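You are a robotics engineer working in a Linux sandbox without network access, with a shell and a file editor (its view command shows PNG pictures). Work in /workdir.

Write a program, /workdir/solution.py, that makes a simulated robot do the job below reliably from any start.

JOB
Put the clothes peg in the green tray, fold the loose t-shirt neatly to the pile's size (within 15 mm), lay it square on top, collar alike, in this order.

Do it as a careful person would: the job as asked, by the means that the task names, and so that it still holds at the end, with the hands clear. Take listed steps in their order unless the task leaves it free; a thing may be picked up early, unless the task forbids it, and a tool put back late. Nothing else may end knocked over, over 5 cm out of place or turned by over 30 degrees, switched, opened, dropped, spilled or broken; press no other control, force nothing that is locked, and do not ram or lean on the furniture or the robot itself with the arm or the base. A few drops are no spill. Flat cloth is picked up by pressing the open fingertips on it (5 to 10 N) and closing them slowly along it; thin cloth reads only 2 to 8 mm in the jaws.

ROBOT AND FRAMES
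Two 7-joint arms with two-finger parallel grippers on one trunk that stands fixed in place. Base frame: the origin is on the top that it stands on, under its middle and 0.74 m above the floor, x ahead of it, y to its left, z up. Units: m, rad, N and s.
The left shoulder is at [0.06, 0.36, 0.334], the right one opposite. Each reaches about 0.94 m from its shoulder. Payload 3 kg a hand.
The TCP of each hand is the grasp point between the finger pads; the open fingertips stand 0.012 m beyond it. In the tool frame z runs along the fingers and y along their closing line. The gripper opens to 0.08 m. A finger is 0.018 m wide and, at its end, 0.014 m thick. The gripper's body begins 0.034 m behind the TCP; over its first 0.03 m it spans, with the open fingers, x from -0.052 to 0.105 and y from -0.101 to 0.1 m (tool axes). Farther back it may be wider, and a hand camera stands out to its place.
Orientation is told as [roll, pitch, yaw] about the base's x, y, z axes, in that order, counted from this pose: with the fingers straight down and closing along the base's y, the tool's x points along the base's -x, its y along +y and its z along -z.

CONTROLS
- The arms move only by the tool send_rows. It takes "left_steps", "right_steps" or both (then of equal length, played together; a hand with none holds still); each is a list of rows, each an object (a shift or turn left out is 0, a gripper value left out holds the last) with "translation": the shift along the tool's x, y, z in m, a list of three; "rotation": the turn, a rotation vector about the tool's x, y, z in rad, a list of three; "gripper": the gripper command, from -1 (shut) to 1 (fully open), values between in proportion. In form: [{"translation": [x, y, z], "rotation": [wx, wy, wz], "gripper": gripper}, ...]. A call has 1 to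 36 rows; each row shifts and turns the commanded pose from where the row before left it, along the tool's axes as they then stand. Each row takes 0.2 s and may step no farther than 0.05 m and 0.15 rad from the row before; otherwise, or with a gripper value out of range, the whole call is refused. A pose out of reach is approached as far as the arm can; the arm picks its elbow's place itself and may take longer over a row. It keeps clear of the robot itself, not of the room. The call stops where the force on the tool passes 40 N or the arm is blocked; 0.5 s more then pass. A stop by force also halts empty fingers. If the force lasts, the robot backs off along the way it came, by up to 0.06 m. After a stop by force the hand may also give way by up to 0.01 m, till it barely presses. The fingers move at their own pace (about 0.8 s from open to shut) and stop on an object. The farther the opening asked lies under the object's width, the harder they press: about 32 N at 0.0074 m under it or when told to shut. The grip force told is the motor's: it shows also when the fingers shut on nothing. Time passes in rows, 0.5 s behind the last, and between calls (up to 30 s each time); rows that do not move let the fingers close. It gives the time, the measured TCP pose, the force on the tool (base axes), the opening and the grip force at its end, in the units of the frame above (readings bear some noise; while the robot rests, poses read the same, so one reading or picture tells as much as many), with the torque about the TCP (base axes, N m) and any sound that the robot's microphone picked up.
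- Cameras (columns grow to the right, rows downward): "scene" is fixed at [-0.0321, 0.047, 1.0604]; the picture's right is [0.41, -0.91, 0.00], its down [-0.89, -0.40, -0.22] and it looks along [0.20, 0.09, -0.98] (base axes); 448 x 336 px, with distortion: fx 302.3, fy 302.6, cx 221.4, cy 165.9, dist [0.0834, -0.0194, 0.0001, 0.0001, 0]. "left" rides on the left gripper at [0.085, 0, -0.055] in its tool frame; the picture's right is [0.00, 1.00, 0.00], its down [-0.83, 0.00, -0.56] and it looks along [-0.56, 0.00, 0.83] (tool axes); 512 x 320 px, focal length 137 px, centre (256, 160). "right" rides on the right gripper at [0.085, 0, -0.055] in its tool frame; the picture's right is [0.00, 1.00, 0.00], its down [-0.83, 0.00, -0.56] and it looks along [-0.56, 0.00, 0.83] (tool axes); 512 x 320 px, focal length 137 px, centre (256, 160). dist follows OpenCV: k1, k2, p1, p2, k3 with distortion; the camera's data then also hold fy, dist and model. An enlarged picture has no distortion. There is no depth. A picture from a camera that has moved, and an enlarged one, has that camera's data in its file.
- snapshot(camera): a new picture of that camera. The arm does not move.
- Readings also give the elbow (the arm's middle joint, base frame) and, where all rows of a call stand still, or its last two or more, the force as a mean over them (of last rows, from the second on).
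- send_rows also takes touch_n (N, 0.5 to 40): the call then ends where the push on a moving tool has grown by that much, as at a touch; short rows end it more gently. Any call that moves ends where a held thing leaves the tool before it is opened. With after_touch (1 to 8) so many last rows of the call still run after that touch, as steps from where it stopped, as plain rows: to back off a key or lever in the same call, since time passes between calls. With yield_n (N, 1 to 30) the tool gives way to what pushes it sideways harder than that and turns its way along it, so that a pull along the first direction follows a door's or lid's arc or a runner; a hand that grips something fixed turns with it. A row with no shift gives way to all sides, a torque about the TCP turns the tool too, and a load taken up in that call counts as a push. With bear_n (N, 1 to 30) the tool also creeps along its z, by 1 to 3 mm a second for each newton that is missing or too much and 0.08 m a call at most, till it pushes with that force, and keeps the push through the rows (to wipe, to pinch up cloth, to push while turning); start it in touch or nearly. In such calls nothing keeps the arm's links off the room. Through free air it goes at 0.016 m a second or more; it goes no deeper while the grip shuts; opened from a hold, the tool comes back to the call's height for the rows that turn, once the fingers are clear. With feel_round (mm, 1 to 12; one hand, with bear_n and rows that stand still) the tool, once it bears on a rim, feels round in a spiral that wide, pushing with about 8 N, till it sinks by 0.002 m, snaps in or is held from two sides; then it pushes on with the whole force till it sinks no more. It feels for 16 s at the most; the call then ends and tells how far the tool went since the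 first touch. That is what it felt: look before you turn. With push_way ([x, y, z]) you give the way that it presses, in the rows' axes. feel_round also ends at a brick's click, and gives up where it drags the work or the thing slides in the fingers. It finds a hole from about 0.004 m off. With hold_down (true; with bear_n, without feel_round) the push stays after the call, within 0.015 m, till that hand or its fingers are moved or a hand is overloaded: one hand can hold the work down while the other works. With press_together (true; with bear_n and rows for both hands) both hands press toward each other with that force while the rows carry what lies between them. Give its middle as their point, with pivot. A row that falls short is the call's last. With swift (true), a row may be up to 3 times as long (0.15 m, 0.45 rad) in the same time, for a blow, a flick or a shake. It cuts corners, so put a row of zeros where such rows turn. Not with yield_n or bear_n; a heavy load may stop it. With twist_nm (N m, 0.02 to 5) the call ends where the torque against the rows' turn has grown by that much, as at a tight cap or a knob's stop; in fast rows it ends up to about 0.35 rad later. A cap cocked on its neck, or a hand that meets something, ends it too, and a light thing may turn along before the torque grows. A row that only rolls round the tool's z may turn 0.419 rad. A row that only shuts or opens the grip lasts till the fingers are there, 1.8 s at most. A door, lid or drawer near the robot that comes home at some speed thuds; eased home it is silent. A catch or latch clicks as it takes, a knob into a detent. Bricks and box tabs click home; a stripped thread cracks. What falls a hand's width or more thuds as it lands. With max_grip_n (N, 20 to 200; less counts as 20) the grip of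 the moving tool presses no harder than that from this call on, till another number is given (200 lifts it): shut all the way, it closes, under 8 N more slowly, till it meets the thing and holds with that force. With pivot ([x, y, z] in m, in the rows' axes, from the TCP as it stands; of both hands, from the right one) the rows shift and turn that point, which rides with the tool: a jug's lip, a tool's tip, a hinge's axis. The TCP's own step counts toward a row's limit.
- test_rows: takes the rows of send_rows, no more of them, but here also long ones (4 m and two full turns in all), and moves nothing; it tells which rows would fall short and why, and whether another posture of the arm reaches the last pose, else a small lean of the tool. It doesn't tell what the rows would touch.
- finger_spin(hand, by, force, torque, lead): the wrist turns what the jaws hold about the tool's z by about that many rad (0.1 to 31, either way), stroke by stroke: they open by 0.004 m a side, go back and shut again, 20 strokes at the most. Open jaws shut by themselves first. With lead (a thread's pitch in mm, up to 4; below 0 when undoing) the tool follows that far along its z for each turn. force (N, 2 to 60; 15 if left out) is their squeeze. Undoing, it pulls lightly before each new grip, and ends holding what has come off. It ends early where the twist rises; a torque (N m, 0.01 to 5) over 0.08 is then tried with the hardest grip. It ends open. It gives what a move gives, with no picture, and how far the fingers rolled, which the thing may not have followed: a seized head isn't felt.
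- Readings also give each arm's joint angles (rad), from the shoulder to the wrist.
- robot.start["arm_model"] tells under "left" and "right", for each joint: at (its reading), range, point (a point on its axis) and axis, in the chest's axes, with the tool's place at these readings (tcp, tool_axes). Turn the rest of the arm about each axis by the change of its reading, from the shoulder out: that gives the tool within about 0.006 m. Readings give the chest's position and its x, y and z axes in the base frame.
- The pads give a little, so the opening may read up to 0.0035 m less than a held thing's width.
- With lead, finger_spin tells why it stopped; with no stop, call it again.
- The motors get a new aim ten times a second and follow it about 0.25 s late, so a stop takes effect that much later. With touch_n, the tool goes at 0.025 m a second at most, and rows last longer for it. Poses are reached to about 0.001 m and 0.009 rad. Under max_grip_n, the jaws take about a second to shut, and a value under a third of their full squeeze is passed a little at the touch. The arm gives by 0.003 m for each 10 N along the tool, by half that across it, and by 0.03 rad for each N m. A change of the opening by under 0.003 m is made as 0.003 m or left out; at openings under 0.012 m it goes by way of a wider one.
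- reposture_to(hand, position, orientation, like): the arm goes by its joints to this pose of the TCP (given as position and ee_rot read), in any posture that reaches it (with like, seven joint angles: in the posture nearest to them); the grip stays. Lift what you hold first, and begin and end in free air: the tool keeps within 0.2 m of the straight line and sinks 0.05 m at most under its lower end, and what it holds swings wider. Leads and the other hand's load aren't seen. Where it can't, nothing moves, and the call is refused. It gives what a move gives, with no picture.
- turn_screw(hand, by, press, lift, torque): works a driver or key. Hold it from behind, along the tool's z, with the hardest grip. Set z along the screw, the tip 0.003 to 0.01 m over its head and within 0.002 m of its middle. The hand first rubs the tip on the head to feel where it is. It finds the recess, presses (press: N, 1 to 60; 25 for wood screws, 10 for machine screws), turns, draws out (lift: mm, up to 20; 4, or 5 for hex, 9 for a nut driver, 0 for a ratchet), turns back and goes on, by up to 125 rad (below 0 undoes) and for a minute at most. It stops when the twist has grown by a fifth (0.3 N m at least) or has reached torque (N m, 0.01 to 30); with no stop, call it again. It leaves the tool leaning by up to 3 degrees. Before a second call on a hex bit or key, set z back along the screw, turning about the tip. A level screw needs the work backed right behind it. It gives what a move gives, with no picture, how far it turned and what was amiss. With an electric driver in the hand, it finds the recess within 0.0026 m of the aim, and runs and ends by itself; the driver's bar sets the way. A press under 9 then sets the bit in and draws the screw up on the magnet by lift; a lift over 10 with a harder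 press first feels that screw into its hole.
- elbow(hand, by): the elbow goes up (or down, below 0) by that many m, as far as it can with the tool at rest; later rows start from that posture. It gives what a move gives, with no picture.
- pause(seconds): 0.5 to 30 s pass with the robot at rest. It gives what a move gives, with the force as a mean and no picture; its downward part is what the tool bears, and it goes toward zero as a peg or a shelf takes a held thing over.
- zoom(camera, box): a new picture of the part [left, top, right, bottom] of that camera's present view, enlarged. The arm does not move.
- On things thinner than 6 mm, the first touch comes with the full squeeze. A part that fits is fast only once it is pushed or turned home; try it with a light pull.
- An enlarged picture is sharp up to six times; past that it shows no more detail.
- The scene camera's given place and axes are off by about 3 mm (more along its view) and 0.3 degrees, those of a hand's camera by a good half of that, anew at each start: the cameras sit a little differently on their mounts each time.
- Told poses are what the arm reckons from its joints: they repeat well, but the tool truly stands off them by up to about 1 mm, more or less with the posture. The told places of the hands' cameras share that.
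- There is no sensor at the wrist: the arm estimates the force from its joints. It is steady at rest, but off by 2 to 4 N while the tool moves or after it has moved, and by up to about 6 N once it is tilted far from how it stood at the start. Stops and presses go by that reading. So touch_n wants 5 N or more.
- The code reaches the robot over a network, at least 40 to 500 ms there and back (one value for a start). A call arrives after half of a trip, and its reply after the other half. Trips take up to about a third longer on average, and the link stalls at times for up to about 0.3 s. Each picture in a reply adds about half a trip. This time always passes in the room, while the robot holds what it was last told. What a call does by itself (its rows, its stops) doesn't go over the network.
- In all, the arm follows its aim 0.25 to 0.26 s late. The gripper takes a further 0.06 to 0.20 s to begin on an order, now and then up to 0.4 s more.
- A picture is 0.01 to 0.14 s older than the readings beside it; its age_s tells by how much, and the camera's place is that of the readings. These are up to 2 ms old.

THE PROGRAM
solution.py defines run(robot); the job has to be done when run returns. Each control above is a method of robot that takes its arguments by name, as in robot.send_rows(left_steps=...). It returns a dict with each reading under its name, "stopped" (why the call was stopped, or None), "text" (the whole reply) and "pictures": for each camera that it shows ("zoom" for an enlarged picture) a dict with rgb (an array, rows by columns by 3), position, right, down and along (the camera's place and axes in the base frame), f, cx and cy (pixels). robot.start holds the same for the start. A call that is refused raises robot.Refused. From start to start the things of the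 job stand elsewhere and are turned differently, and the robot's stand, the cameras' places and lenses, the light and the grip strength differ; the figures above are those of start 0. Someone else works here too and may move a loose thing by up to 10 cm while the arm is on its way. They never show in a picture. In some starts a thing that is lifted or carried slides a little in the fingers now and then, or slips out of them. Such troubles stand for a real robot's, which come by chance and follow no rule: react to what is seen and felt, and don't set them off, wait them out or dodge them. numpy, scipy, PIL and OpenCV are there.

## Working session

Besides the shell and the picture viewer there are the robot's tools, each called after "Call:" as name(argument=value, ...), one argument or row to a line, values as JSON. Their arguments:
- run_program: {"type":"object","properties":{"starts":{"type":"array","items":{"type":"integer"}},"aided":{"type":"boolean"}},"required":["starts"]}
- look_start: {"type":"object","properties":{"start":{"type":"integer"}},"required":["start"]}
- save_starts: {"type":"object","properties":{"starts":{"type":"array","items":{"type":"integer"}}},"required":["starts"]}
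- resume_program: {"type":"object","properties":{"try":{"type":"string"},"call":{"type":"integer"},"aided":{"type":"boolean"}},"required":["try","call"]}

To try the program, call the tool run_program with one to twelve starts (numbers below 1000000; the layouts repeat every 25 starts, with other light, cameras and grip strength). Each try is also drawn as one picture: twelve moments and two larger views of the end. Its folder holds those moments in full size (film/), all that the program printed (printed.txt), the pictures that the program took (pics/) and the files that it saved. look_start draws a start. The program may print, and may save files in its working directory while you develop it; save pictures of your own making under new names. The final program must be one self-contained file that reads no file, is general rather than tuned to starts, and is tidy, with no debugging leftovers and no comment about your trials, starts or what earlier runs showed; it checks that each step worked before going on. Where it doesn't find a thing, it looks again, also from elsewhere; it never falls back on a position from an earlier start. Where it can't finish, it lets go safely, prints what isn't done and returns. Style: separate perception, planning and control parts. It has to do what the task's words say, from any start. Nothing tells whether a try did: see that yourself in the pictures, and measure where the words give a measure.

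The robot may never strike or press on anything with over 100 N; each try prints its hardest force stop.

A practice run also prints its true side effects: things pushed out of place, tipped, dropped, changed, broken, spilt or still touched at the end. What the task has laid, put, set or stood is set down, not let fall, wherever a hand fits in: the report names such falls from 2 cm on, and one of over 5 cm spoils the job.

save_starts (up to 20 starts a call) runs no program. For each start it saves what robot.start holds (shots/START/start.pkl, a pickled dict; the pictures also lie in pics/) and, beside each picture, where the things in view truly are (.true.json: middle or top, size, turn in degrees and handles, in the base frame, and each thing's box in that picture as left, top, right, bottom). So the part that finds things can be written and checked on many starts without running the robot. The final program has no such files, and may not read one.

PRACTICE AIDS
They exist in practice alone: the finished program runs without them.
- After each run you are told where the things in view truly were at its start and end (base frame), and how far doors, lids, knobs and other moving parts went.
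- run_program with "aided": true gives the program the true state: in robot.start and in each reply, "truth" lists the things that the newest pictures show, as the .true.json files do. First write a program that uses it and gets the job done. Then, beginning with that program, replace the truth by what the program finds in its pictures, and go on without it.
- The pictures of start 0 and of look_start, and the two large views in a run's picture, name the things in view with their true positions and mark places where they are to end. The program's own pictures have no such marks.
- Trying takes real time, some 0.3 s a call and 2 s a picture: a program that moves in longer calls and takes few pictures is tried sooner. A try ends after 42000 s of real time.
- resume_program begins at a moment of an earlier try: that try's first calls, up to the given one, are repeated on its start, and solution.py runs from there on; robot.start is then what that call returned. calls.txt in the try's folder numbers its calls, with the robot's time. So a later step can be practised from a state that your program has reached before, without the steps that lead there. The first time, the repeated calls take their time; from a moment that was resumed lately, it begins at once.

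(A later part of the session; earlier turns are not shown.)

```bash
cd /workdir; cat src/40_arm.py
```

```text
# ================================================================ planning: arms

HAND_BALLS = np.array([(0.0, 0.0, -0.075, 0.055), (0.0, 0.065, -0.07, 0.042), (0.0, -0.065, -0.07, 0.042),
                       (0.08, 0.0, -0.065, 0.032), (0.0, 0.0, -0.14, 0.055), (0.0, 0.0, -0.22, 0.06)])
# Balls along the links: the joint they belong to, how far back along the link, how far inward along its axis, radius.
LINK_BALLS = np.array([(1, 0.0, 0.07, 0.06), (1, 0.0, -0.07, 0.06), (1, -0.12, 0.0, 0.058), (1, -0.23, 0.0, 0.058),
                       (3, 0.0, 0.056, 0.058), (3, 0.0, -0.056, 0.058), (5, 0.29, 0.0, 0.06), (5, 0.2, 0.04, 0.052),
                       (5, 0.1, 0.085, 0.042), (5, 0.0, 0.075, 0.055), (5, 0.0, 0.0, 0.055)])
BALL_RADII, LINKS = np.r_[LINK_BALLS[:, 3], HAND_BALLS[:, 3]], len(LINK_BALLS)
HAND_UNDERSIDE = np.array([(0.02, 0.1, -0.036), (-0.02, 0.1, -0.036), (0.02, -0.1, -0.036), (-0.02, -0.1, -0.036),
                           (-0.052, 0.0, -0.036), (0.105, 0.02, -0.038), (0.105, -0.02, -0.038)])
POST_FOOT, POST_RADIUS, POST_LEAN, BASE_RADIUS = np.array([0.0, 0.0]), 0.045, 0.23, 0.085
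COMFORT = 0.03

PINCHING = (0.0, 0.5, 0.2)
SETTING_DOWN = (0.25, 0.5, 0.35)
LOW = (0.45, 0.7, 0.5)
LEANING = (0.35, 0.7, 0.4)
ALOFT = (0.8, 0.9, 0.7)
RIGID = (0.0, 0.0, 0.0)


class Arm:
    """Kinematics of one arm, for many postures at once, and the least-motion rule by which it follows rows."""

    def __init__(self, hand, model, chest):
        self.sense = -1 if hand == "left" else 1
        self.shoulder = SHOULDER[hand]
        self.zero = np.array(model["at"])
        self.limits = np.array(model["range"])
        self.points = np.array(model["point"]) + chest
        self.axes = unit(model["axis"])
        self.skew = np.cross(np.eye(3), self.axes[:, None])
        self.tcp = np.array(model["tcp"]) + chest
        self.tool = np.array(model["tool_axes"]).T

    def forward(self, joints):
        """Points on the joints' axes, these axes, the hand's place and the tool's axes."""
        change = (joints - self.zero)[..., None, None]
        steps = np.eye(3) + np.sin(change) * self.skew + (1 - np.cos(change)) * (self.skew @ self.skew)
        turn, shift, points, axes = np.eye(3), np.zeros(joints.shape[:-1] + (3,)), [], []
        for i in range(7):
            points.append(turn @ self.points[i] + shift)
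            turn = turn @ steps[..., i, :, :]
            axes.append(turn @ self.axes[i])
            shift = points[i] - turn @ self.points[i]
        tool = turn @ self.tool
        return np.stack(points, -2), np.stack(axes, -2), turn @ self.tcp + shift + lean_shift(tool), tool

    def follow(self, joints, position, goal_axes, rounds=2):
        for _ in range(rounds):
            points, axes, tcp, tool = self.forward(joints)
            jacobian = np.concatenate([np.cross(axes, tcp[..., None, :] - points), axes], -1)
            error = np.concatenate([position - tcp, np.cross(tool, goal_axes, axis=-2).sum(-1) / 2], -1)
            step = np.linalg.solve(jacobian.swapaxes(-1, -2) @ jacobian + 1e-4 * np.eye(6), error[..., None])
            step = (jacobian @ step)[..., 0]
            joints = joints + step / np.maximum(np.abs(step).max(-1, keepdims=True) / 0.4, 1)
        return joints

    def posture(self, poses):
        """Joint angles for these poses with the elbow up."""
        bearing = heading(poses[..., :2] - self.shoulder)
        joints = np.zeros(poses.shape[:-1] + (7,)) + [0, 0, 0, 2.1, 0, 1.04, 0]
        joints[..., 0], joints[..., 6] = self.sense * bearing, self.sense * (bearing - poses[..., 5])
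        return self.follow(joints, poses[..., :3], tool_axes(poses[..., 3:]), rounds=7)

    def easy_posture(self, poses):
        """The same with the wrist wound the better way."""
        middle = heading(poses[..., :2] - self.shoulder)[..., None] + 0.78 * self.sense
        return self.posture(np.concatenate([poses[..., :5], middle + wrap(poses[..., 5:] - middle)], -1))

    def pose_at(self, joints):
        _, _, tcp, tool = self.forward(joints)
        angles = Rotation.from_matrix(tool @ FINGERS_DOWN).as_euler("xyz")
        return np.r_[tcp, angles[:2], self.yaw_of(joints, angles[2])]

    def yaw_of(self, joints, yaw):
        """The yaw counted through as the wrist's joints have turned."""
        rough = self.sense * (joints[0] + joints[2] - joints[6] - joints[4] * math.cos(joints[5]))
        return rough + wrap(yaw - rough)

    def shape(self, joints):
        """Centres of the balls that stand in for links and hand, points under the hand's body, and the TCP."""
        points, axes, tcp, tool = self.forward(joints)
        joint, back, inward = LINK_BALLS[:, 0].astype(int), LINK_BALLS[:, 1:2], LINK_BALLS[:, 2:3]
        links = points[..., joint, :] + self.sense * (inward * axes[..., joint, :] - back * axes[..., np.minimum(joint + 1, 4), :])
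        on_tool = lambda local: (tcp - lean_shift(tool))[..., None, :] + local @ tool.swapaxes(-1, -2)
        return np.concatenate([links, on_tool(HAND_BALLS[:, :3])], -2), on_tool(HAND_UNDERSIDE), tcp


def tip_rise(pitch):
    """How much higher a leaning hand has to be for its fingertips to stand as low as an upright one's."""
    return 0.009 * abs(math.sin(pitch))


def cut(waypoints, counts):
    """Divides each leg of waypoints (..., n, 6) into that many equal steps; the first waypoint stays."""
    at = np.r_[0, np.concatenate([i + np.arange(1, n + 1) / n for i, n in enumerate(counts)] or [[]])]
    weights = np.maximum(1 - np.abs(at[:, None] - np.arange(waypoints.shape[-2])), 0)
    return weights @ waypoints


def steps_needed(paths, step, turn):
    legs = np.abs(np.diff(np.stack(list(paths)), axis=1))
    need = np.maximum(np.linalg.norm(legs[..., :3], axis=-1) / step, np.linalg.norm(legs[..., 3:], axis=-1) / turn)
    return np.maximum(np.ceil(need.max(0) - 0.01), 1).astype(int)


def likely_lean(hand, paths):
    """A first guess at the roll and pitch by which a hand reaches far out or close in, and avoids the other one."""
    path = paths[hand]
    out = path[:, :2] - SHOULDER[hand]
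    lean = unit(out) * np.interp(dist(out, 0), (0.18, 0.33, 0.74, 0.9), (-0.55, 0, 0, 0.75))[:, None]
    if len(paths) == 2:
        across = paths[OTHER[hand]][:, :2] - path[:, :2]
        lean += unit(across) * np.interp(dist(across, 0), (0.1, 0.22), (0.3, 0))[:, None]
    ahead = direction(path[:, 5])
    return np.stack([(lean * left_of(ahead)).sum(-1), -(lean * ahead).sum(-1)], -1)


def is_barred(failed, hand, joints, goal):
    """Whether a swing has failed before with the other arm where it is: once from here, or twice from elsewhere."""
    alike = lambda a, b: np.abs(a - b).max() < 0.1
    return sum(1 + alike(then[hand], joints[hand]) for mover, then, aim in failed
               if mover == hand and alike(aim, goal) and alike(then[OTHER[hand]], joints[OTHER[hand]])) >= 2


class ArmPlanner:
    """Chooses how the hands lean and turn along given paths so that the arms stay clear of everything."""

    def __init__(self, arms, room):
        self.arms, self.room = arms, room
        self.random = np.random.default_rng(0)

    def room_spare(self, hand, joints, balls, underside):
        """Room to spare (m) between one arm and the things around it, one figure per kind of thing."""
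        limits, flat, z = self.arms[hand].limits, balls[..., :2], balls[..., 2]
        column = lambda centre, top: np.hypot(dist(flat, centre), np.maximum(z - top, 0)) - BALL_RADII
        before_limit = np.minimum(joints - limits[:, 0], limits[:, 1] - joints) - 0.055
        spare = [self.room.wall_gap(flat) - BALL_RADII - 0.028,
                 column(POST_FOOT, 0.1) - 0.034,
                 np.hypot(flat[..., 0] + POST_LEAN * (z - 0.11), flat[..., 1]) - BALL_RADII - 0.036,
                 column(SHOULDER[OTHER[hand]], 0.3) - BASE_RADIUS - 0.018,
                 column(SHOULDER[hand], 0.34)[..., LINKS - 2:] - BASE_RADIUS - 0.022,
                 z[..., :LINKS] - BALL_RADII[:LINKS] - 0.05,
                 2 * (underside[..., 2] - 0.018),
                 np.minimum(0.2 * before_limit, 0.6 * before_limit)]
        for thing in self.room.things():
            spare.append(np.maximum(thing.gap(underside[..., :2]) - 0.02, 4 * (underside[..., 2] - thing.height - 0.004)))
            if thing.height > 0.08:
                spare.append(np.hypot(np.maximum(thing.gap(flat), 0), np.maximum(z - thing.height, 0)) - BALL_RADII - 0.02)
        return np.stack([s.min(-1) for s in spare], -1)

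    def spare(self, joints, goals=None):
        """Room to spare for postures of both arms; a TCP short of its goal counts as lack of room."""
        balls, parts = {}, []
        for hand in joints:
            balls[hand], underside, tcp = self.arms[hand].shape(joints[hand])
            if goals is None or hand in goals:
                parts.append(self.room_spare(hand, joints[hand], balls[hand], underside))
            if goals and hand in goals:
                short = dist(tcp, goals[hand])[..., None]
                parts.append(np.maximum(2 * COMFORT - 15 * short, 0.008 - 2 * short))
        if len(balls) == 2:
            a, b = balls.values()
            squares = (a * a).sum(-1)[..., None] + (b * b).sum(-1)[..., None, :] - 2 * a @ b.swapaxes(-1, -2)
            gaps = np.sqrt(np.maximum(squares, 0)) - BALL_RADII[:, None] - BALL_RADII
            parts.append(gaps.min((-1, -2))[..., None] - 0.012)
        shape = np.broadcast_shapes(*[p.shape[:-1] for p in parts])
        return np.concatenate([np.broadcast_to(p, shape + p.shape[-1:]) for p in parts], -1)

    def rehearse(self, joints, tracks):
        """Room to spare along tracks (tries, steps, 6). An arm without joints starts with its elbow up."""
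        trails = {hand: q for hand, q in joints.items() if hand not in tracks}
        for hand, track in tracks.items():
            arm, axes, trail = self.arms[hand], tool_axes(track[..., 3:]), []
            q = np.tile(joints[hand], (len(track), 1)) if hand in joints else arm.posture(track[:, 0])
            for i in range(track.shape[1]):
                q = arm.follow(q, track[:, i, :3], axes[:, i])
                trail.append(q)
            trails[hand] = np.stack(trail, 1)
        return self.spare(trails, {hand: track[..., :3] for hand, track in tracks.items()})

    def route(self, joints, paths, slack, twist=0.0, either_way=True):
        """Bends the waypoints' angles within slack, and turns each hand by up to twist over its whole path.

        With either_way, a hand without joints may also be half a turn round.
        Returns the waypoints and the least room to spare along them."""
        paths = {hand: np.array(path, float) for hand, path in paths.items()}
        slack, counts = np.array([*slack, (0, 0, twist)], float), steps_needed(paths.values(), 0.07, 0.35)
        options = []
        for hand, path in paths.items():
            turned = path[:, 5] - heading(path[:, :2] - SHOULDER[hand])
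            middle = round((0.78 * self.arms[hand].sense - turned.mean()) / math.pi - 0.5)
            options.append([0] if hand in joints else [m for m in (middle, middle + 1) if either_way or m % 2 == 0])
        turns = np.repeat(list(itertools.product(*options)), 2, axis=0)
        bends, weights = np.zeros(turns.shape + slack.shape), np.r_[np.ones(len(slack) - 1), 0.4 * len(slack)][:, None]
        for i, hand in enumerate(paths):
            guess = (likely_lean(hand, paths) - paths[hand][:, 3:5]) / np.maximum(slack[:-1, :2], 1e-3) * (slack[:-1, :2] > 0)
            bends[::2, i, :-1, :2] = np.clip(guess, -1, 1) * (1 - 2 * (turns[::2, i, None, None] % 2))
        for generation in itertools.count():
            tries = {hand: np.tile(path, (len(turns), 1, 1)) for hand, path in paths.items()}
            for i, hand in enumerate(paths):
                tries[hand][..., 3:5] *= 1 - 2 * (turns[:, i, None, None] % 2)
                tries[hand][..., 3:] += bends[:, i, :-1] * slack[:-1] + bends[:, i, -1:] * slack[-1]
                tries[hand][..., 5] += math.pi * turns[:, i, None]
            spare = self.rehearse(joints, {hand: cut(t, counts) for hand, t in tries.items()})
            lack = np.maximum(1 - spare / COMFORT, 0) ** 2 + 4 * np.maximum(0.2 - spare / COMFORT, 0) ** 2
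            cost = lack.max(1).sum(-1) + lack.mean(1).sum(-1) + 0.6 * (weights * bends ** 2).sum((1, 3)).mean(-1)
            order = np.argsort(cost)[:12]
            least = float(spare[order[0]].min())
            hopeless = least < -0.1 + 0.004 * generation and generation >= 4
            if cost[order[0]] < 0.15 or not slack.any() or hopeless or generation >= (8 if least > 0.008 else 18):
                return {hand: t[order[0]] for hand, t in tries.items()}, least
            parents = order[(self.random.random((72, len(paths))) ** 2 * len(order)).astype(int)]
            columns = np.arange(len(paths))
            noise = self.random.normal(size=(72, len(paths)) + slack.shape)
            noise[:, :, :-1] = ndimage.gaussian_filter1d(noise[:, :, :-1], 0.8, axis=2) + 0.5 * self.random.normal(
                size=noise[:, :, :1].shape)
            spread = 0.7 * 0.86 ** generation * self.random.random((72, len(paths), 1, 3))
            turns = np.concatenate([turns[order], turns[parents, columns]])
            bends = np.concatenate([bends[order], np.clip(0.97 * bends[parents, columns] + spread * noise, -1, 1)])

    def spare_for(self, moves, part=slice(None)):
        """The room that the best of some two-handed moves leaves over a part of its waypoints."""
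        best = -1.0
        for move in moves:
            paths, slack = move.in_full()
            if best < 0.008:
                best = max(best, self.route({}, {hand: path[part] for hand, path in paths.items()}, slack[part], move.twist)[1])
        return best

    def choose(self, moves, staying=None, enough=0.008, most=12):
        """The first of the moves that has enough room, or else the one with most.

        Returns it with its waypoints and the postures of the arms that have no part in it."""
        best = (-0.006, None)
        for move in itertools.islice(moves, most):
            paths, slack = move.in_full()
            idle = staying or {OTHER[hand]: self.park(OTHER[hand], path[1, :2], self.arms[hand].easy_posture(path))
                               for hand, path in paths.items() if OTHER[hand] not in paths}
            route, spare = self.route(idle, paths, slack, move.twist, move.either_way)
            if spare > best[0]:
                best = (spare, (move, route, idle))
            if spare > enough:
                break
        if best[1] is None:
            raise NoRoom("there is no room for the arms to make a move")
        return best[1]

    def standing_spare(self, poses):
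        """Room to spare for one arm or both at each of many poses."""
        poses = {hand: np.array(some, float) for hand, some in poses.items()}
        return self.spare({hand: self.arms[hand].easy_posture(some) for hand, some in poses.items()},
                          {hand: some[..., :3] for hand, some in poses.items()}).min(-1)

    def swing_spare(self, joints, hand, goal):
        """Least room to spare while one arm goes to a posture by its joints, leaving out tight ends."""
        trail = joints[hand] + np.linspace(0, 1, 21)[:, None] * (goal - joints[hand])
        tcp = self.arms[hand].forward(trail)[2]
        spare = self.spare({**joints, hand: trail}, {hand: tcp})
        sag = tcp[:, 2].min() - min(tcp[0, 2], tcp[-1, 2], 0.13) + 0.04
        return min(float((spare - np.minimum(spare[[0, -1]].min(0) - 0.004, 0)).min()), sag)

    def park(self, hand, spot, busy):
        """A posture that keeps the arm clear of the room and of the other arm's busy postures, and away from a spot."""
        arm = self.arms[hand]
        poses = np.array([pose(arm.shoulder + reach * direction(bearing), z, bearing)
                          for bearing in -arm.sense * np.linspace(-1.2, 2.2, 18)
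                          for reach, z in ((0.42, 0.3), (0.52, 0.3), (0.33, 0.36), (0.36, 0.6))])
        postures = arm.posture(poses)
        spare = self.spare({hand: postures[:, None], OTHER[hand]: busy[None]}, {hand: poses[:, None, :3]}).min(1)
        outwards = -arm.sense * wrap(poses[:, 5] - heading(spot - arm.shoulder))
        return postures[np.argmax(60 * np.minimum(spare.min(-1), 0.02) + 15 * np.minimum(spare[:, -1], 0.1)
                                  - np.abs(outwards - 1.45) - poses[:, 2])]

    def viewpoint(self, spot, height, hands, staying):
        """A hand and a posture in which its camera looks down on a spot, from as near that height as can be."""
        options = np.array(list(itertools.product(np.linspace(-1.5, 1.5, 7), (0.0, 0.06, 0.12), (0.0, 0.06, 0.12, 0.2, -0.06))))
        best = []
        for hand in hands:
            bearing = heading(spot - SHOULDER[hand])
            poses = np.array([pose(spot + 0.04 * direction(bearing + turn) - back * direction(bearing), height - lower,
                                   bearing + turn, pitch=0.25) for turn, lower, back in options])
            postures = self.arms[hand].posture(poses)
            spare = self.spare({**staying, hand: postures}, {hand: poses[:, :3]}).min(-1)
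            cost = np.abs(options) @ [0.02, 1.5, 1.0] - 30 * np.minimum(spare, COMFORT)
            best.append((cost.min(), hand, postures[cost.argmin()]))
        return min(best, key=lambda option: option[0])[1:]

    def way_out(self, joints, hand, start, height, wanted):
        """Waypoints on which a hand rises to a height and draws back till its arm has the room wanted."""
        shifts = np.vstack([(0, 0), *[reach * direction(np.arange(8) * math.pi / 4) for reach in (0.07, 0.15)]])
        first = raised(start, max(start[2], 0.08))
        paths = np.array([[start, first, pose(start[:2] + shift, height, start[5] + turn, lean * start[4], lean * start[3])]
                          for shift in shifts for lean in (1.0, 0.4) for turn in (0.0, 0.5, -0.5)])
        spare = self.rehearse(joints, {hand: cut(paths, [1, 5])})
        on_way = (spare - np.minimum(spare[:, :1] - 0.004, 0)).min((1, 2))
        effort = np.abs(paths[:, 2] - raised(start, height)) @ [0.08, 0.08, 0, 0.005, 0.005, 0.008]
        return paths[np.argmax(2 * np.minimum(on_way, 0.004) + np.minimum(spare[:, -1].min(-1), wanted) - effort), 1:]

    def swing_path(self, hand, start, goal):
        """The waypoints that the hand passes when its arm goes from one posture to another by the joints."""
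        return [self.arms[hand].pose_at(start + share * (goal - start)) for share in np.linspace(0.125, 1, 8)]

    def detours(self, hand, posture):
        """Postures higher than this one and swung away from the other arm."""
        arm = self.arms[hand]
        at = arm.pose_at(posture)
        bearing, reach = heading(at[:2] - arm.shoulder), np.clip(dist(at[:2], arm.shoulder), 0.4, 0.6)
        poses = np.array([pose(arm.shoulder + reach * direction(bearing - arm.sense * swing), 0.3,
                               bearing - arm.sense * swing + 0.7 * (at[5] - bearing)) for swing in (0.0, 0.5, 1.0)])
        postures = arm.posture(poses)
        return list(postures[self.spare({hand: postures}, {hand: poses[:, :3]}).min(-1) > 0])

    def transit(self, joints, goals, barred, least):
        """The shortest series of one-arm swings (hand, posture) to the goals, or None; an arm without a goal stays."""
        stops = {hand: [joints[hand]] for hand in HANDS}
        for hand, goal in goals.items():
            if np.abs(goal - joints[hand]).max() > 0.03:
                stops[hand].append(goal)
        end = tuple(len(stops[hand]) - 1 for hand in HANDS)
        for hand in goals:
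            stops[hand] += [detour for stop in stops[hand] for detour in self.detours(hand, stop)]
        postures = lambda state: {hand: stops[hand][i] for hand, i in zip(HANDS, state)}
        queue, reached = [(0.0, (0, 0), ())], set()
        while queue:
            cost, state, moves = heapq.heappop(queue)
            if state in reached:
                continue
            if moves:
                before, hand = moves[-1]
                goal = postures(state)[hand]
                if is_barred(barred, hand, postures(before), goal) or self.swing_spare(postures(before), hand, goal) < least:
                    continue
            reached.add(state)
            if state == end:
                states = [before for before, _ in moves[1:]] + [state]
                return [(hand, postures(after)[hand]) for (_, hand), after in zip(moves, states)]
            for side, hand in enumerate(HANDS):
                for i, stop in enumerate(stops[hand]):
                    after = (i, state[1]) if side == 0 else (state[0], i)
                    if after not in reached:
                        length = 1 + 0.2 * np.abs(stop - stops[hand][state[side]]).max()
                        heapq.heappush(queue, (cost + length, after, moves + ((state, hand),)))
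        return None
```

```bash
cd /workdir; cat src/60_control.py; cat dev/hooks.py
```

```text
# ================================================================ control

CLEAR_HEIGHT, THIN_HOLD, FIRM_GRIP, DRAG_PRESS = 0.2, 0.0016, 12.0, 8.0


class Hands:
    """Moves the two arms; every move is rehearsed first and checked afterwards."""

    def __init__(self, robot, planner):
        self.robot, self.planner, self.reading = robot, planner, robot.start
        self.told_shut = dict.fromkeys(HANDS, False)

    def call(self, control, **arguments):
        reply = getattr(self.robot, control)(**arguments)
        if "left_position" in reply:
            self.reading = reply
        return reply

    def send(self, rows, **options):
        for hand in rows:
            if "gripper" in rows[hand][-1]:
                self.told_shut[hand] = rows[hand][-1]["gripper"] == -1
        return self.call("send_rows", **{hand + "_steps": rows[hand] for hand in rows}, **options)

    def joints(self, hands=HANDS):
        return {hand: np.array(self.reading[hand + "_joint angles"]) for hand in hands}

    def pose(self, hand):
        now = np.r_[self.reading[hand + "_position"], self.reading[hand + "_ee_rot"]]
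        now[:3] += lean_shift(tool_axes(now[3:]))
        now[5] = self.planner.arms[hand].yaw_of(self.joints()[hand], now[5])
        return now

    def opening(self, hand):
        return self.reading[hand + "_gripper_width"]

    def force(self, hand):
        return np.array(self.reading[hand + "_force"])

    def holds(self, hand):
        return self.told_shut[hand] and self.opening(hand) > 0.0007

    def play(self, paths, step=0.045, opening=None, **options):
        """Sends rows through the waypoints. Returns whether the hands got to the last one."""
        paths = {hand: np.vstack([self.pose(hand), path]) for hand, path in paths.items()}
        counts, rows = steps_needed(paths.values(), step, 0.105), {}
        grip = {} if opening is None else {"gripper": 2 * opening / FULL_OPENING - 1}
        tracks = {hand: cut(path, counts) for hand, path in paths.items()}
        for hand, track in tracks.items():
            axes = tool_axes(track[:, 3:])
            shifts = np.einsum("nji,nj->ni", axes[:-1], np.diff(track[:, :3] - lean_shift(axes), axis=0))
            turns = Rotation.from_matrix(axes[:-1].swapaxes(1, 2) @ axes[1:]).as_rotvec()
            rows[hand] = [{"translation": s.tolist(), "rotation": t.tolist(), **grip} for s, t in zip(shifts, turns)]
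        for first in range(0, counts.sum(), 36):
            last = min(first + 36, counts.sum())
            reply = self.send({hand: rows[hand][first:last] for hand in rows}, **options)
            if reply["stopped"] or any(dist(self.pose(hand)[:3], tracks[hand][last, :3]) > 0.012 for hand in rows):
                return False
        return True

    def move(self, paths, slack, least=-0.02, **options):
        """Like play, after bending the hands' angles so that the arms stay clear."""
        paths = {hand: [self.pose(hand), *path] for hand, path in paths.items()}
        route, spare = self.planner.route(self.joints(), paths, [RIGID, *slack])
        if spare < least:
            raise NoRoom("there is no room for the arms to make a move")
        return self.play({hand: path[1:] for hand, path in route.items()}, **options)

    def set_opening(self, hands, opening):
        self.send(dict.fromkeys(hands, [{"gripper": 2 * opening / FULL_OPENING - 1}]))

    def reposture(self, hand, posture):
        goal = self.planner.arms[hand].pose_at(posture)
        tcp = goal[:3] - lean_shift(tool_axes(goal[3:]))
        try:
            self.call("reposture_to", hand=hand, position=tcp.tolist(), orientation=wrap(goal[3:]).tolist(),
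                      like=posture.tolist())
        except self.robot.Refused:
            return False
        return np.abs(self.joints()[hand] - posture).max() < 0.5 and dist(self.pose(hand)[:3], goal[:3]) < 0.02

    def swing(self, hand, posture):
        """Takes one arm to a posture by its joints: at once, in two halves, or else by rows along that way."""
        halfway = (self.joints()[hand] + posture) / 2
        if self.reposture(hand, posture) or all(self.reposture(hand, stop) for stop in (halfway, posture)):
            return True
        path = self.planner.swing_path(hand, self.joints()[hand], posture)
        track = cut(np.array([[self.pose(hand), *path]]), [2] * len(path))
        spare = self.planner.rehearse(self.joints(), {hand: track})[0]
        return (spare - np.minimum(spare[0] - 0.004, 0)).min() > -0.008 and self.play({hand: path})

    def go_to(self, goals):
        """Brings the arms into the given postures through free air; draws them back first where no way is free."""
        barred, leasts = [], [0.0, -0.004, -0.012, -0.02]
        while leasts and len(barred) < 16:
            swings = self.planner.transit(self.joints(), goals, barred, leasts[0])
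            if swings is None:
                del leasts[0]
                for hand in goals:
                    self.draw_back(hand, max(self.pose(hand)[2], 0.28), 0.09)
                continue
            for hand, posture in swings:
                before = self.joints()
                if not self.swing(hand, posture):
                    barred.append((hand, before, posture))
                    break
            else:
                return
        raise NoRoom("the arms found no free way")

    def draw_back(self, hand, height, wanted):
        path = self.planner.way_out(self.joints(), hand, self.pose(hand), height, wanted)
        path = path[dist(path, self.pose(hand)) > 0.005]
        if len(path):
            self.play({hand: path})

    def rise(self, hands=HANDS):
        for hand in hands:
            if self.pose(hand)[2] < CLEAR_HEIGHT - 0.03:
                self.draw_back(hand, CLEAR_HEIGHT, COMFORT)

    def picture(self, hand, spot, radius):
        """A sharp picture of a round part of the table from where the hand is."""
        wide = self.call("snapshot", camera=hand)["pictures"][hand]
        box = window(wide, spot, radius)
        return self.call("zoom", camera=hand, box=box)["pictures"]["zoom"] if box else wide

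    def look(self, spot, radius, holder=None, highest=0.48):
        """Brings a free hand over a spot, the other one out of the way unless it is the holder, and takes a picture."""
        free = [hand for hand in HANDS if hand != holder]
        staying = self.joints([holder] if holder else [])
        hand, posture = self.planner.viewpoint(spot, min(0.03 + 1.45 * radius, highest), free, staying)
        self.rise(free)
        self.go_to({**{other: self.planner.park(other, spot, posture[None]) for other in free if other != hand}, hand: posture})
        return self.picture(hand, spot, radius)

    def hover(self, route, idle):
        """Brings the hands to the first waypoints of a route and the idle arms to their postures."""
        self.rise(list(route) + [hand for hand in idle if not self.holds(hand)])
        free = {hand: posture for hand, posture in idle.items() if not self.holds(hand)}
        self.go_to({**free, **{hand: self.planner.arms[hand].posture(path[0]) for hand, path in route.items()}})
        for hand, path in route.items():
            path[:, 5] += 2 * math.pi * round((self.pose(hand)[5] - path[0, 5]) / (2 * math.pi))

    def descend(self, route, opening, **options):
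        """Goes down from the start of a route to where it takes hold. Returns whether the hands got there."""
        return (self.play({hand: [path[1]] for hand, path in route.items()}, opening=opening)
                and self.play({hand: [path[2]] for hand, path in route.items()}, step=0.015, **options))

    def shut(self, sweeps, thickness=0.0):
        """Closes the fingers slowly while each hand goes that far along their line.

        Returns the hands that hold nothing, or nothing of that thickness."""
        grips = np.linspace(2 * max(map(self.opening, sweeps)) / FULL_OPENING - 1, -1, 5)[1:]
        rows = {hand: [{"translation": [0, sweep / len(grips), 1e-4], "gripper": grip} for grip in grips] + [{"gripper": -1}]
                for hand, sweep in sweeps.items()}
        if self.send(rows)["stopped"] or any(self.reading[hand + "_grasp_force"] < FIRM_GRIP for hand in sweeps):
            self.set_opening(sweeps, 0)
        return [hand for hand in sweeps if not self.holds(hand) or self.opening(hand) < thickness]

    def pinch(self, route, move):
        """Presses the open fingertips on the cloth where a route takes hold and closes them along it.

        A hand that has caught too little tries again, a little farther in."""
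        starts = {hand: move.pinch_start(path[2]) for hand, path in route.items()}
        if not self.descend({hand: [*path[:2], starts[hand][0]] for hand, path in route.items()}, BITE):
            raise Trouble("the fingers did not get down to the shirt")
        thin = self.shut({hand: sweep for hand, (_, sweep) in starts.items()}, max(move.thickness, THIN_HOLD))
        for again, thickness in ((1, THIN_HOLD), (2, 0.0)):
            if thin:
                goals = {hand: starts[hand][0] + again * np.r_[0.004 * move.inward, -0.0005, 0, 0, 0] for hand in thin}
                self.set_opening(thin, 0.016)
                self.play({hand: [raised(self.pose(hand), goal[2] + 0.025)] for hand, goal in goals.items()})
                self.play({hand: [raised(goal, goal[2] + 0.025)] * 2 + [goal] for hand, goal in goals.items()}, 0.013, BITE)
                thin = self.shut({hand: starts[hand][1] for hand in thin}, thickness)
        if thin:
            raise Trouble("the fingers got no hold of the shirt")

    def carry(self, paths, step):
        if not self.play(paths, step=step) or not all(self.holds(hand) for hand in paths):
            raise Trouble("what was carried did not get to its place")

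    def let_go(self, move, route):
        """Opens a little, slides the fingers off what they held and lifts them to the route's last waypoints."""
        self.set_opening(list(route), move.release)
        if move.wipe.any():
            self.play({hand: [path[-2]] for hand, path in route.items()}, step=0.015)
        self.play({hand: [raised(self.pose(hand), self.pose(hand)[2] + 0.04), path[-1]] for hand, path in route.items()})

    def take(self, moves, **choice):
        """Takes hold of the cloth for one of the moves. Returns that move and its route."""
        move, route, idle = self.planner.choose(moves, **choice)
        empty = {hand: path for hand, path in route.items() if not self.holds(hand)}
        self.hover(empty, idle)
        self.pinch(empty, move)
        return move, route

    def refit(self, move, route=None):
        """The route of a move whose hold has been taken, fitted to how the arms really stand."""
        paths, slack = move.in_full()
        paths = {hand: np.vstack([self.pose(hand), path[3:]]) for hand, path in (route or paths).items()}
        fits = []
        for freedom in (0.3, 0.5, 0.7) if route else (1.0, 1.0, 1.0):
            if all(spare < 0.002 for _, spare in fits):
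                fits.append(self.planner.route(self.joints(), paths, freedom * np.array([RIGID, *slack[3:]])))
        route, spare = max(fits, key=lambda fit: fit[1])
        if spare < -0.02:
            raise NoRoom("there is no room for the arms to make a move")
        return {hand: path[1:] for hand, path in route.items()}

    def lay(self, move, route=None):
        """Goes on with a move whose hold has been taken, and lets go."""
        route = self.refit(move, route)
        self.carry({hand: path[:-2 - move.landing] for hand, path in route.items()}, move.step)
        if move.landing:
            self.call("pause", seconds=move.rest)
            self.carry({hand: path[-2 - move.landing:-2] for hand, path in route.items()}, move.step)
        self.let_go(move, route)

    def handle(self, moves, **choice):
        """Makes one of the moves with the cloth from taking hold to letting go. Returns that move."""
        move, route = self.take(moves, **choice)
        self.lay(move, route)
        return move

    def drag(self, route, idle, opening, load=0.0):
        """Bears down lightly with the open fingertips and slides what lies under them, which may bear a load that high."""
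        self.hover(route, idle)
        (hand, path), = route.items()
        if self.play({hand: [path[1], raised(path[2], path[2, 2] + 0.012 + load)]}, step=0.03, opening=opening):
            self.play({hand: [path[2]]}, step=0.002, touch_n=5)
        now = self.pose(hand)
        down = -tool_axes(now[3:])[2]
        stops = [raised(stop, now[2]) for stop in path[3:-2]]
        self.play({hand: [now] * 3 + stops}, step=0.012, bear_n=DRAG_PRESS, push_way=down.tolist())
        self.rise()

    def push(self, route, idle):
        """Lowers the open fingers beside a thing and slides it before them."""
        self.hover(route, idle)
        if self.descend(route, 0.065, touch_n=12):
            self.play({hand: path[3:-2] for hand, path in route.items()}, step=0.02)
        self.rise()

    def set_down(self, spot):
        """Lowers whatever the hands still hold, near a spot if it hangs high, then opens and lifts them."""
        high = [hand for hand in HANDS if self.holds(hand) and self.pose(hand)[2] > 0.06]
        for hand in HANDS:
            if hand not in high:
                self.set_opening([hand], 0.035)
                self.rise([hand])
        try:
            if len(high) == 1 and self.pose(high[0])[2] > 0.16:
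                hand, now = high[0], self.pose(high[0])
                path = np.array([pose(spot, now[2], now[5]), pose(spot, 0.1, now[5])])
                self.go_to({OTHER[hand]: self.planner.park(OTHER[hand], spot, self.planner.arms[hand].easy_posture(path))})
                self.move({hand: path}, [ALOFT, ALOFT])
            if high:
                self.move({hand: [pose(self.pose(hand)[:2], self.planner.room.level(self.pose(hand)[:2]) + 0.035,
                                       self.pose(hand)[5])] for hand in high}, [LEANING])
        except NoRoom:
            pass
        if high:
            self.set_opening(high, 0.035)
        self.rise()


# ---- dev hooks
import os, sys, time, pickle, traceback, copy
CAP=125; LOG=open('log.txt','w'); CALLS=open('calllog.txt','w'); T0=time.time(); STATE={'n':0,'truth':None,'looks':[]}
np.set_printoptions(precision=3,suppress=True,linewidth=200)
def startno(): return int(os.getcwd().split('start')[-1].split('_')[0])
def log(*a):
    for f in (LOG,CALLS): print(f"[{STATE['n']} {(time.time()-T0)/60:.0f}m]",*a,file=f,flush=True)
def truth_of(r,name):
    return [t for t in (r.get('truth') or []) if isinstance(t,dict) and t.get('name')==name]
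class LogRobot:
    def __init__(s,r): s.r=r; s.start=r.start; s.Refused=r.Refused; s.t=time.process_time()
    def __getattr__(s,name):
        def call(**k):
            if time.time()-T0>60*CAP: raise TimeoutError
            t=time.time(); cpu=time.process_time()-s.t
            try: r=getattr(s.r,name)(**k)
            except s.r.Refused as e:
                log(f'{name} REFUSED {str(e)[:200]}'); s.t=time.process_time(); raise
            STATE['n']+=1; s.t=time.process_time(); n=len(k.get('left_steps') or k.get('right_steps') or [])
            w=lambda *a:print(*a,file=CALLS,flush=True)
            w(f'#{STATE["n"]} {name} {k.get("hand") or k.get("camera") or n} cpu {cpu:.1f} real {time.time()-t:.1f}s t={r.get("time_s")}')
            if r.get('stopped') and 'as was asked' not in r['stopped']: log('STOPPED',name,r['stopped'])
            if 'left_position' in r:
                for h in HANDS:
                    if h==k.get('hand') or h+'_steps' in k: w(f'    {h} p={r.get(h+"_position")} rot={r.get(h+"_ee_rot")} F={r.get(h+"_force")} w={r.get(h+"_gripper_width")} g={r.get(h+"_grasp_force")} J={r[h+"_joint angles"]}')
            extra=[l for l in r['text'].split('\n') if l and not l.startswith(('left_','right_','time_s','chest','left joints','right joints','taken','stops so far')) and 'times; it has' not in l]
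            if extra: w('    TEXT',' | '.join(extra)[:400])
            if len(truth_of(r,'folded orange t-shirt'))==2: STATE['both']=sorted(truth_of(r,'folded orange t-shirt'),key=lambda c:c['centre'][2])
            for c in sorted(truth_of(r,'folded orange t-shirt'),key=lambda c:c['centre'][2])[-1:]:
                if c['centre'][2]>0.02: STATE['tp']=c
            for c in truth_of(r,'orange t-shirt')[:1]:
                STATE['truth']=c
                if name=='zoom': w('    TRUTH',c)
            return r
        return call
def brief(x):
    if isinstance(x,Box): return f'Box({x.centre},{math.degrees(x.angle):.0f},{x.size})'
    if isinstance(x,Cloth): return f'Cloth({x.centre},area {x.size:.3f},print {x.shows_print},whole {x.whole})'
    if isinstance(x,Shape): return f'Shape({brief(x.frame)})'
    if isinstance(x,np.ndarray) and x.size>8: return ''
    if isinstance(x,Corner): return f'Corner({x.point},{x.angle:.1f})'
    if isinstance(x,(list,tuple)): return '('+','.join(map(brief,x[:4]))+')'
    if isinstance(x,dict) or callable(x) or isinstance(x,(Job,Hands,Room)) or hasattr(x,'__next__'): return ''
    if isinstance(x,Move): return 'Move'
    return f'{x:.3f}' if isinstance(x,float) else str(x)
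def traced(f,enter=True):
    def g(*a,**k):
        if enter: log('>',f.__name__,*map(brief,a))
        try: r=f(*a,**k)
        except Trouble as e: log('!',f.__name__,e); raise
        if r is not None or not enter: log('<',f.__name__,brief(r))
        return r
    return g
for _n in 'carry_peg drag_pile hang_and_spread spread_by lay_by_hem fold_and_stack take_off_pile return_pile'.split(): setattr(Job,_n,traced(getattr(Job,_n)))
_sp=Job.see_pile
def see_pile(s,e):
    r=_sp(s,e); b=STATE.get('both')
    if b: log('shear',((np.array(b[1]['centre'][:2])-b[0]['centre'][:2])@turn_2d(s.room.pile.angle)*1000).round(),round(wrap(b[1]['yaw']-b[0]['yaw'],90)),'miss',round(dist(r.centre,e.centre)*1000),round(math.degrees(wrap(s.room.pile.angle-e.angle))))
    return r
Job.see_pile=see_pile
for _n in 'see_pile peg_is_in_tray peg_in lay_flat'.split(): setattr(Job,_n,traced(getattr(Job,_n),False))
_way=Sliding.way; _ns=Sliding.next_stroke
def _w(s,*a): r=_way(s,*a); STATE['way']=r; STATE['ways']+=1; return r
def _nxt(s):
    STATE['ways']=0; t=time.process_time()
    try: r=_ns(s)
    except NoRoom: log('NO WAY',STATE['ways'],s.place(s.room.pile),s.place(s.goal)); raise
    log('way',STATE['ways'],'%.1fs'%(time.process_time()-t),list(r[1]),(s.places[STATE['way']]*[1000,1000,57.3]).round().astype(int).tolist()); return r
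Sliding.way=_w; Sliding.next_stroke=_nxt
Hands.set_down=traced(Hands.set_down); Workplace.rehearsed=traced(Workplace.rehearsed,False)
for _n in 'parking_place strip_fault package_fault stack_fault'.split(): globals()[_n]=traced(globals()[_n],False)
_find_cloth=find_cloth
def find_cloth(picture,spot,room,z=0.004):
    c=_find_cloth(picture,spot,room,z); job=STATE['job']
    STATE['looks'].append(dict(n=STATE['n'],spot=spot,z=z,truth=STATE['truth'],boxes={k:vars(getattr(room,k)).copy() for k in ('table','pile','pile_home','tray')},others=[vars(b) for b in room.others],work_spot=job.work_spot,stage=sys._getframe(2).f_code.co_name))
    pickle.dump(STATE['looks'],open('looks.pkl','wb')); log('cloth',brief(c),'hem',c and brief(c.hem()))
    return c
_flat=lies_flat
def lies_flat(s,t):
    r=_flat(s,t); log('flat?',r,brief(s),'neck',np.array(s.neck()),'sides',np.array([[sd*s.edge(sd,*p).mean() for p in ((0.03,0.1),(0.1,0.2),(0.27,0.34))] for sd in (1,-1)]).ravel()); return r
_route=ArmPlanner.route; _choose=ArmPlanner.choose
def why(s,joints,route):
    sp=s.rehearse(joints,{h:cut(p[None],steps_needed(route.values(),0.07,0.35)) for h,p in route.items()})[0]
    names=['wall','foot','pole','obase','base','low','under','limit']
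    for t,n in zip(s.room.things(),['pile','tray']+['sign']*9): names+=[n]*(1+(t.height>0.08))
    names=[h[0]+'.'+n for h in [h for h in joints if h not in route]+list(route) if h in route for n in names+['reach']]+['arms']
    at=np.cumsum(steps_needed(route.values(),0.07,0.35))
    return ' '.join(f'{names[i]}@{np.searchsorted(at,sp[:,i].argmin())+1}/{len(at)}:{sp[:,i].min():.3f}' for i in np.argsort(sp.min(0))[:2] if sp[:,i].min()<0.008)
def _r(s,joints,*a,**k):
    r=_route(s,joints,*a,**k); STATE.setdefault('sp',[]).append(round(r[1],3))
    if r[1]<0.008: print('    route',sys._getframe(1).f_code.co_name,why(s,joints,r[0]),file=CALLS)
    return r
def _c(s,*a,**k):
    STATE['sp']=[]
    try: r=_choose(s,*a,**k)
    except Trouble: log('choose FAILED',STATE['sp']); raise
    log('choose',STATE['sp'][-6:],len(STATE['sp']),{h:(p[1,:2].round(3).tolist(),p[-2,:2].round(3).tolist()) for h,p in r[1].items()}); return r
ArmPlanner.route=_r; ArmPlanner.choose=_c
_shut=Hands.shut
def _s(s,hands,*a):
    r=_shut(s,hands,*a); log('shut',{h:f'{s.opening(h)*1e4:.0f}/{s.force(h)[2]:.0f}N' for h in hands}); return r
Hands.shut=_s
def restore(job,path,n):
    L=[l for l in pickle.load(open(path+'/looks.pkl','rb')) if l['n']<=n][-1]; b={k:Box(**v) for k,v in L['boxes'].items()}
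    room=job.planner.room=Room(b['table'],b['pile_home'],b['tray'],[Box(**v) for v in L['others']]); room.pile=b['pile']
    job.work_spot=L['work_spot']; job.shirt_spot=L['spot']; STATE['n']=n; STATE['looks'].append(L)
def run(robot):
    if 'arm_model' not in robot.start: robot.start['arm_model']=pickle.load(open(f'/workdir/shots/{startno()%25}/start.pkl','rb'))['arm_model']
    robot=LogRobot(robot); job=STATE['job']=Job(robot)
    try: experiment(job)
    except (Trouble,robot.Refused) as e: log('GAVE UP',e); print('Not done',job.undone,e)
    except Exception: log(traceback.format_exc()); print('CRASH'); return
    job.finish(); log('END')
def experiment(job): job.do()
_move=Hands.move
def _m(s,paths,slack,**k):
    try: return _move(s,paths,slack,**k)
    except NoRoom:
        P={h:np.array([s.pose(h),*p]) for h,p in paths.items()}; c=steps_needed(P.values(),0.07,0.35)
        sp=s.planner.rehearse(s.joints(),{h:cut(p[None],c) for h,p in P.items()})[0]; log('NOROOM',sp.min(0),sp.argmin(0),P); raise
Hands.move=_m
_transit=ArmPlanner.transit
def _t(s,joints,goals,barred,least):
    r=_transit(s,joints,goals,barred,least)
    if r is None:
        log('TRANSIT',least,{h:s.arms[h].pose_at(q) for h,q in joints.items()},{h:s.arms[h].pose_at(q) for h,q in goals.items()},len(barred)); pickle.dump((joints,goals),open('transit.pkl','wb'))
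    return r
ArmPlanner.transit=_t
def measure(shape,tag):
    n=shape.neck(); mm=lambda a:(np.array(a)*1000).round().astype(int)
    log(tag,brief(shape),'neck',mm(n),'ends',mm(shape.end(-1,-0.07,0.07)[::2]),mm(shape.end(1,-0.07,0.07)[::2]),'edges',mm(shape.edge(1,0.02,n[0]-0.04)),mm(shape.edge(-1,0.02,n[0]-0.04)))
    t=STATE['truth']
    if t: log('  truth',mm(shape.frame.local(np.array(t['own_corners']+[t['neck']])[:,:2])).tolist(),'rect',mm(shape.frame.local(np.array(t['corners'])[:,:2])).tolist(),t['top_z'],t['lies_open'])
def on_pile(job,pile):
    pic=job.hands.look(pile.centre,0.18); t=STATE['truth']; mm=lambda a:(np.array(a)*1000).round().astype(int)
    if t: log('  final',mm(pile.local(np.array(t['own_corners']+[t['neck']])[:,:2])).tolist(),'rect',mm(pile.local(np.array(t['corners'])[:,:2])).tolist(),t['top_z'],t['lies_open'])
_see=Job.fold
def _ss(s,*a):
    r=_see(s,*a)
    try: measure(r,'shape')
    except Exception as e: log('measure',e)
    return r
Job.fold=_ss
_sf=stack_fault
def true_pile(pile):
    c=STATE.get('tp')
    return Box(c['centre'][:2],pile.angle+wrap(math.radians(c['yaw'])-pile.angle,math.pi/2),(0.229,0.189),0.042) if c else pile
def tr(pile,tag=''):
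    if not STATE['truth']: return
    t=STATE['truth']; mm=lambda a:(np.array(a)*1000).round().astype(int).tolist(); loc=lambda P:mm(np.c_[pile.local(np.array(P)[:,:2]),np.array(P)[:,2]])
    log('  truth',tag,'bodies',[(mm(pile.local(c['centre'][:2])),round(math.degrees(wrap(math.radians(c['yaw'])-pile.angle,math.pi/2)),1)) for c in STATE.get('both',[])],'pts',loc(t['own_corners']+[t['neck']]),t['top_z'],t['lies_open'])
def stack_fault(pic,pile):
    tr(pile)
    t=STATE['truth']; tp=true_pile(pile); mm=lambda a:(np.array(a)*1000).round().astype(int); STATE['looks'].append({**STATE['looks'][-1],'n':STATE['n'],'truth':t,'stage':'stack','spot':pile.centre,'z':0.056,'true_pile':vars(tp).copy(),'boxes':{**STATE['looks'][-1]['boxes'],'pile':vars(pile).copy()}}); pickle.dump(STATE['looks'],open('looks.pkl','wb'))
    if t: log('  final',mm(tp.local(np.array(t['own_corners']+[t['neck']])[:,:2])).tolist(),'z',mm(t['neck'][2]),'rect',mm(tp.local(np.array(t['corners'])[:,:2])).tolist(),t['top_z'],t['lies_open'],'pile err',mm(tp.local(pile.centre)),round(math.degrees(pile.angle-tp.angle),1))
    return _sf(pic,pile)
def peek(job,hand,spot,offset,z,yaw,r=0.08):
    p=pose(np.array(spot)+offset,z,yaw); job.hands.rise(); job.hands.go_to({OTHER[hand]:job.planner.park(OTHER[hand],np.array(spot)),hand:job.planner.arms[hand].posture(p)})
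    return job.hands.picture(hand,np.array(spot),r)
def use_true_room(job):
    sys.path.insert(0,'/workdir/dev'); from truthroom import truth_room
    r=truth_room(startno()); a=heading(r['along'])
    table=Box(r['along']*(r['s0']+r['s1'])/2+r['back']*(r['front_t']+r['back_t']+0.015)/2,a,(r['s1']-r['s0'],r['back_t']+0.015-r['front_t']))
    job.planner.room=Room(table,Box(r['pile']['centre'][:2],math.radians(r['pile']['yaw']+90),(0.229,0.189),0.042),Box(r['tray']['centre'][:2],math.radians(r['tray']['yaw']),(0.13,0.10),0.028),[Box(r['sign'],a,(0.21,0.117),0.134)])
    job.work_spot=job.shirt_spot=np.array(r['heap']['centre'][:2])
```

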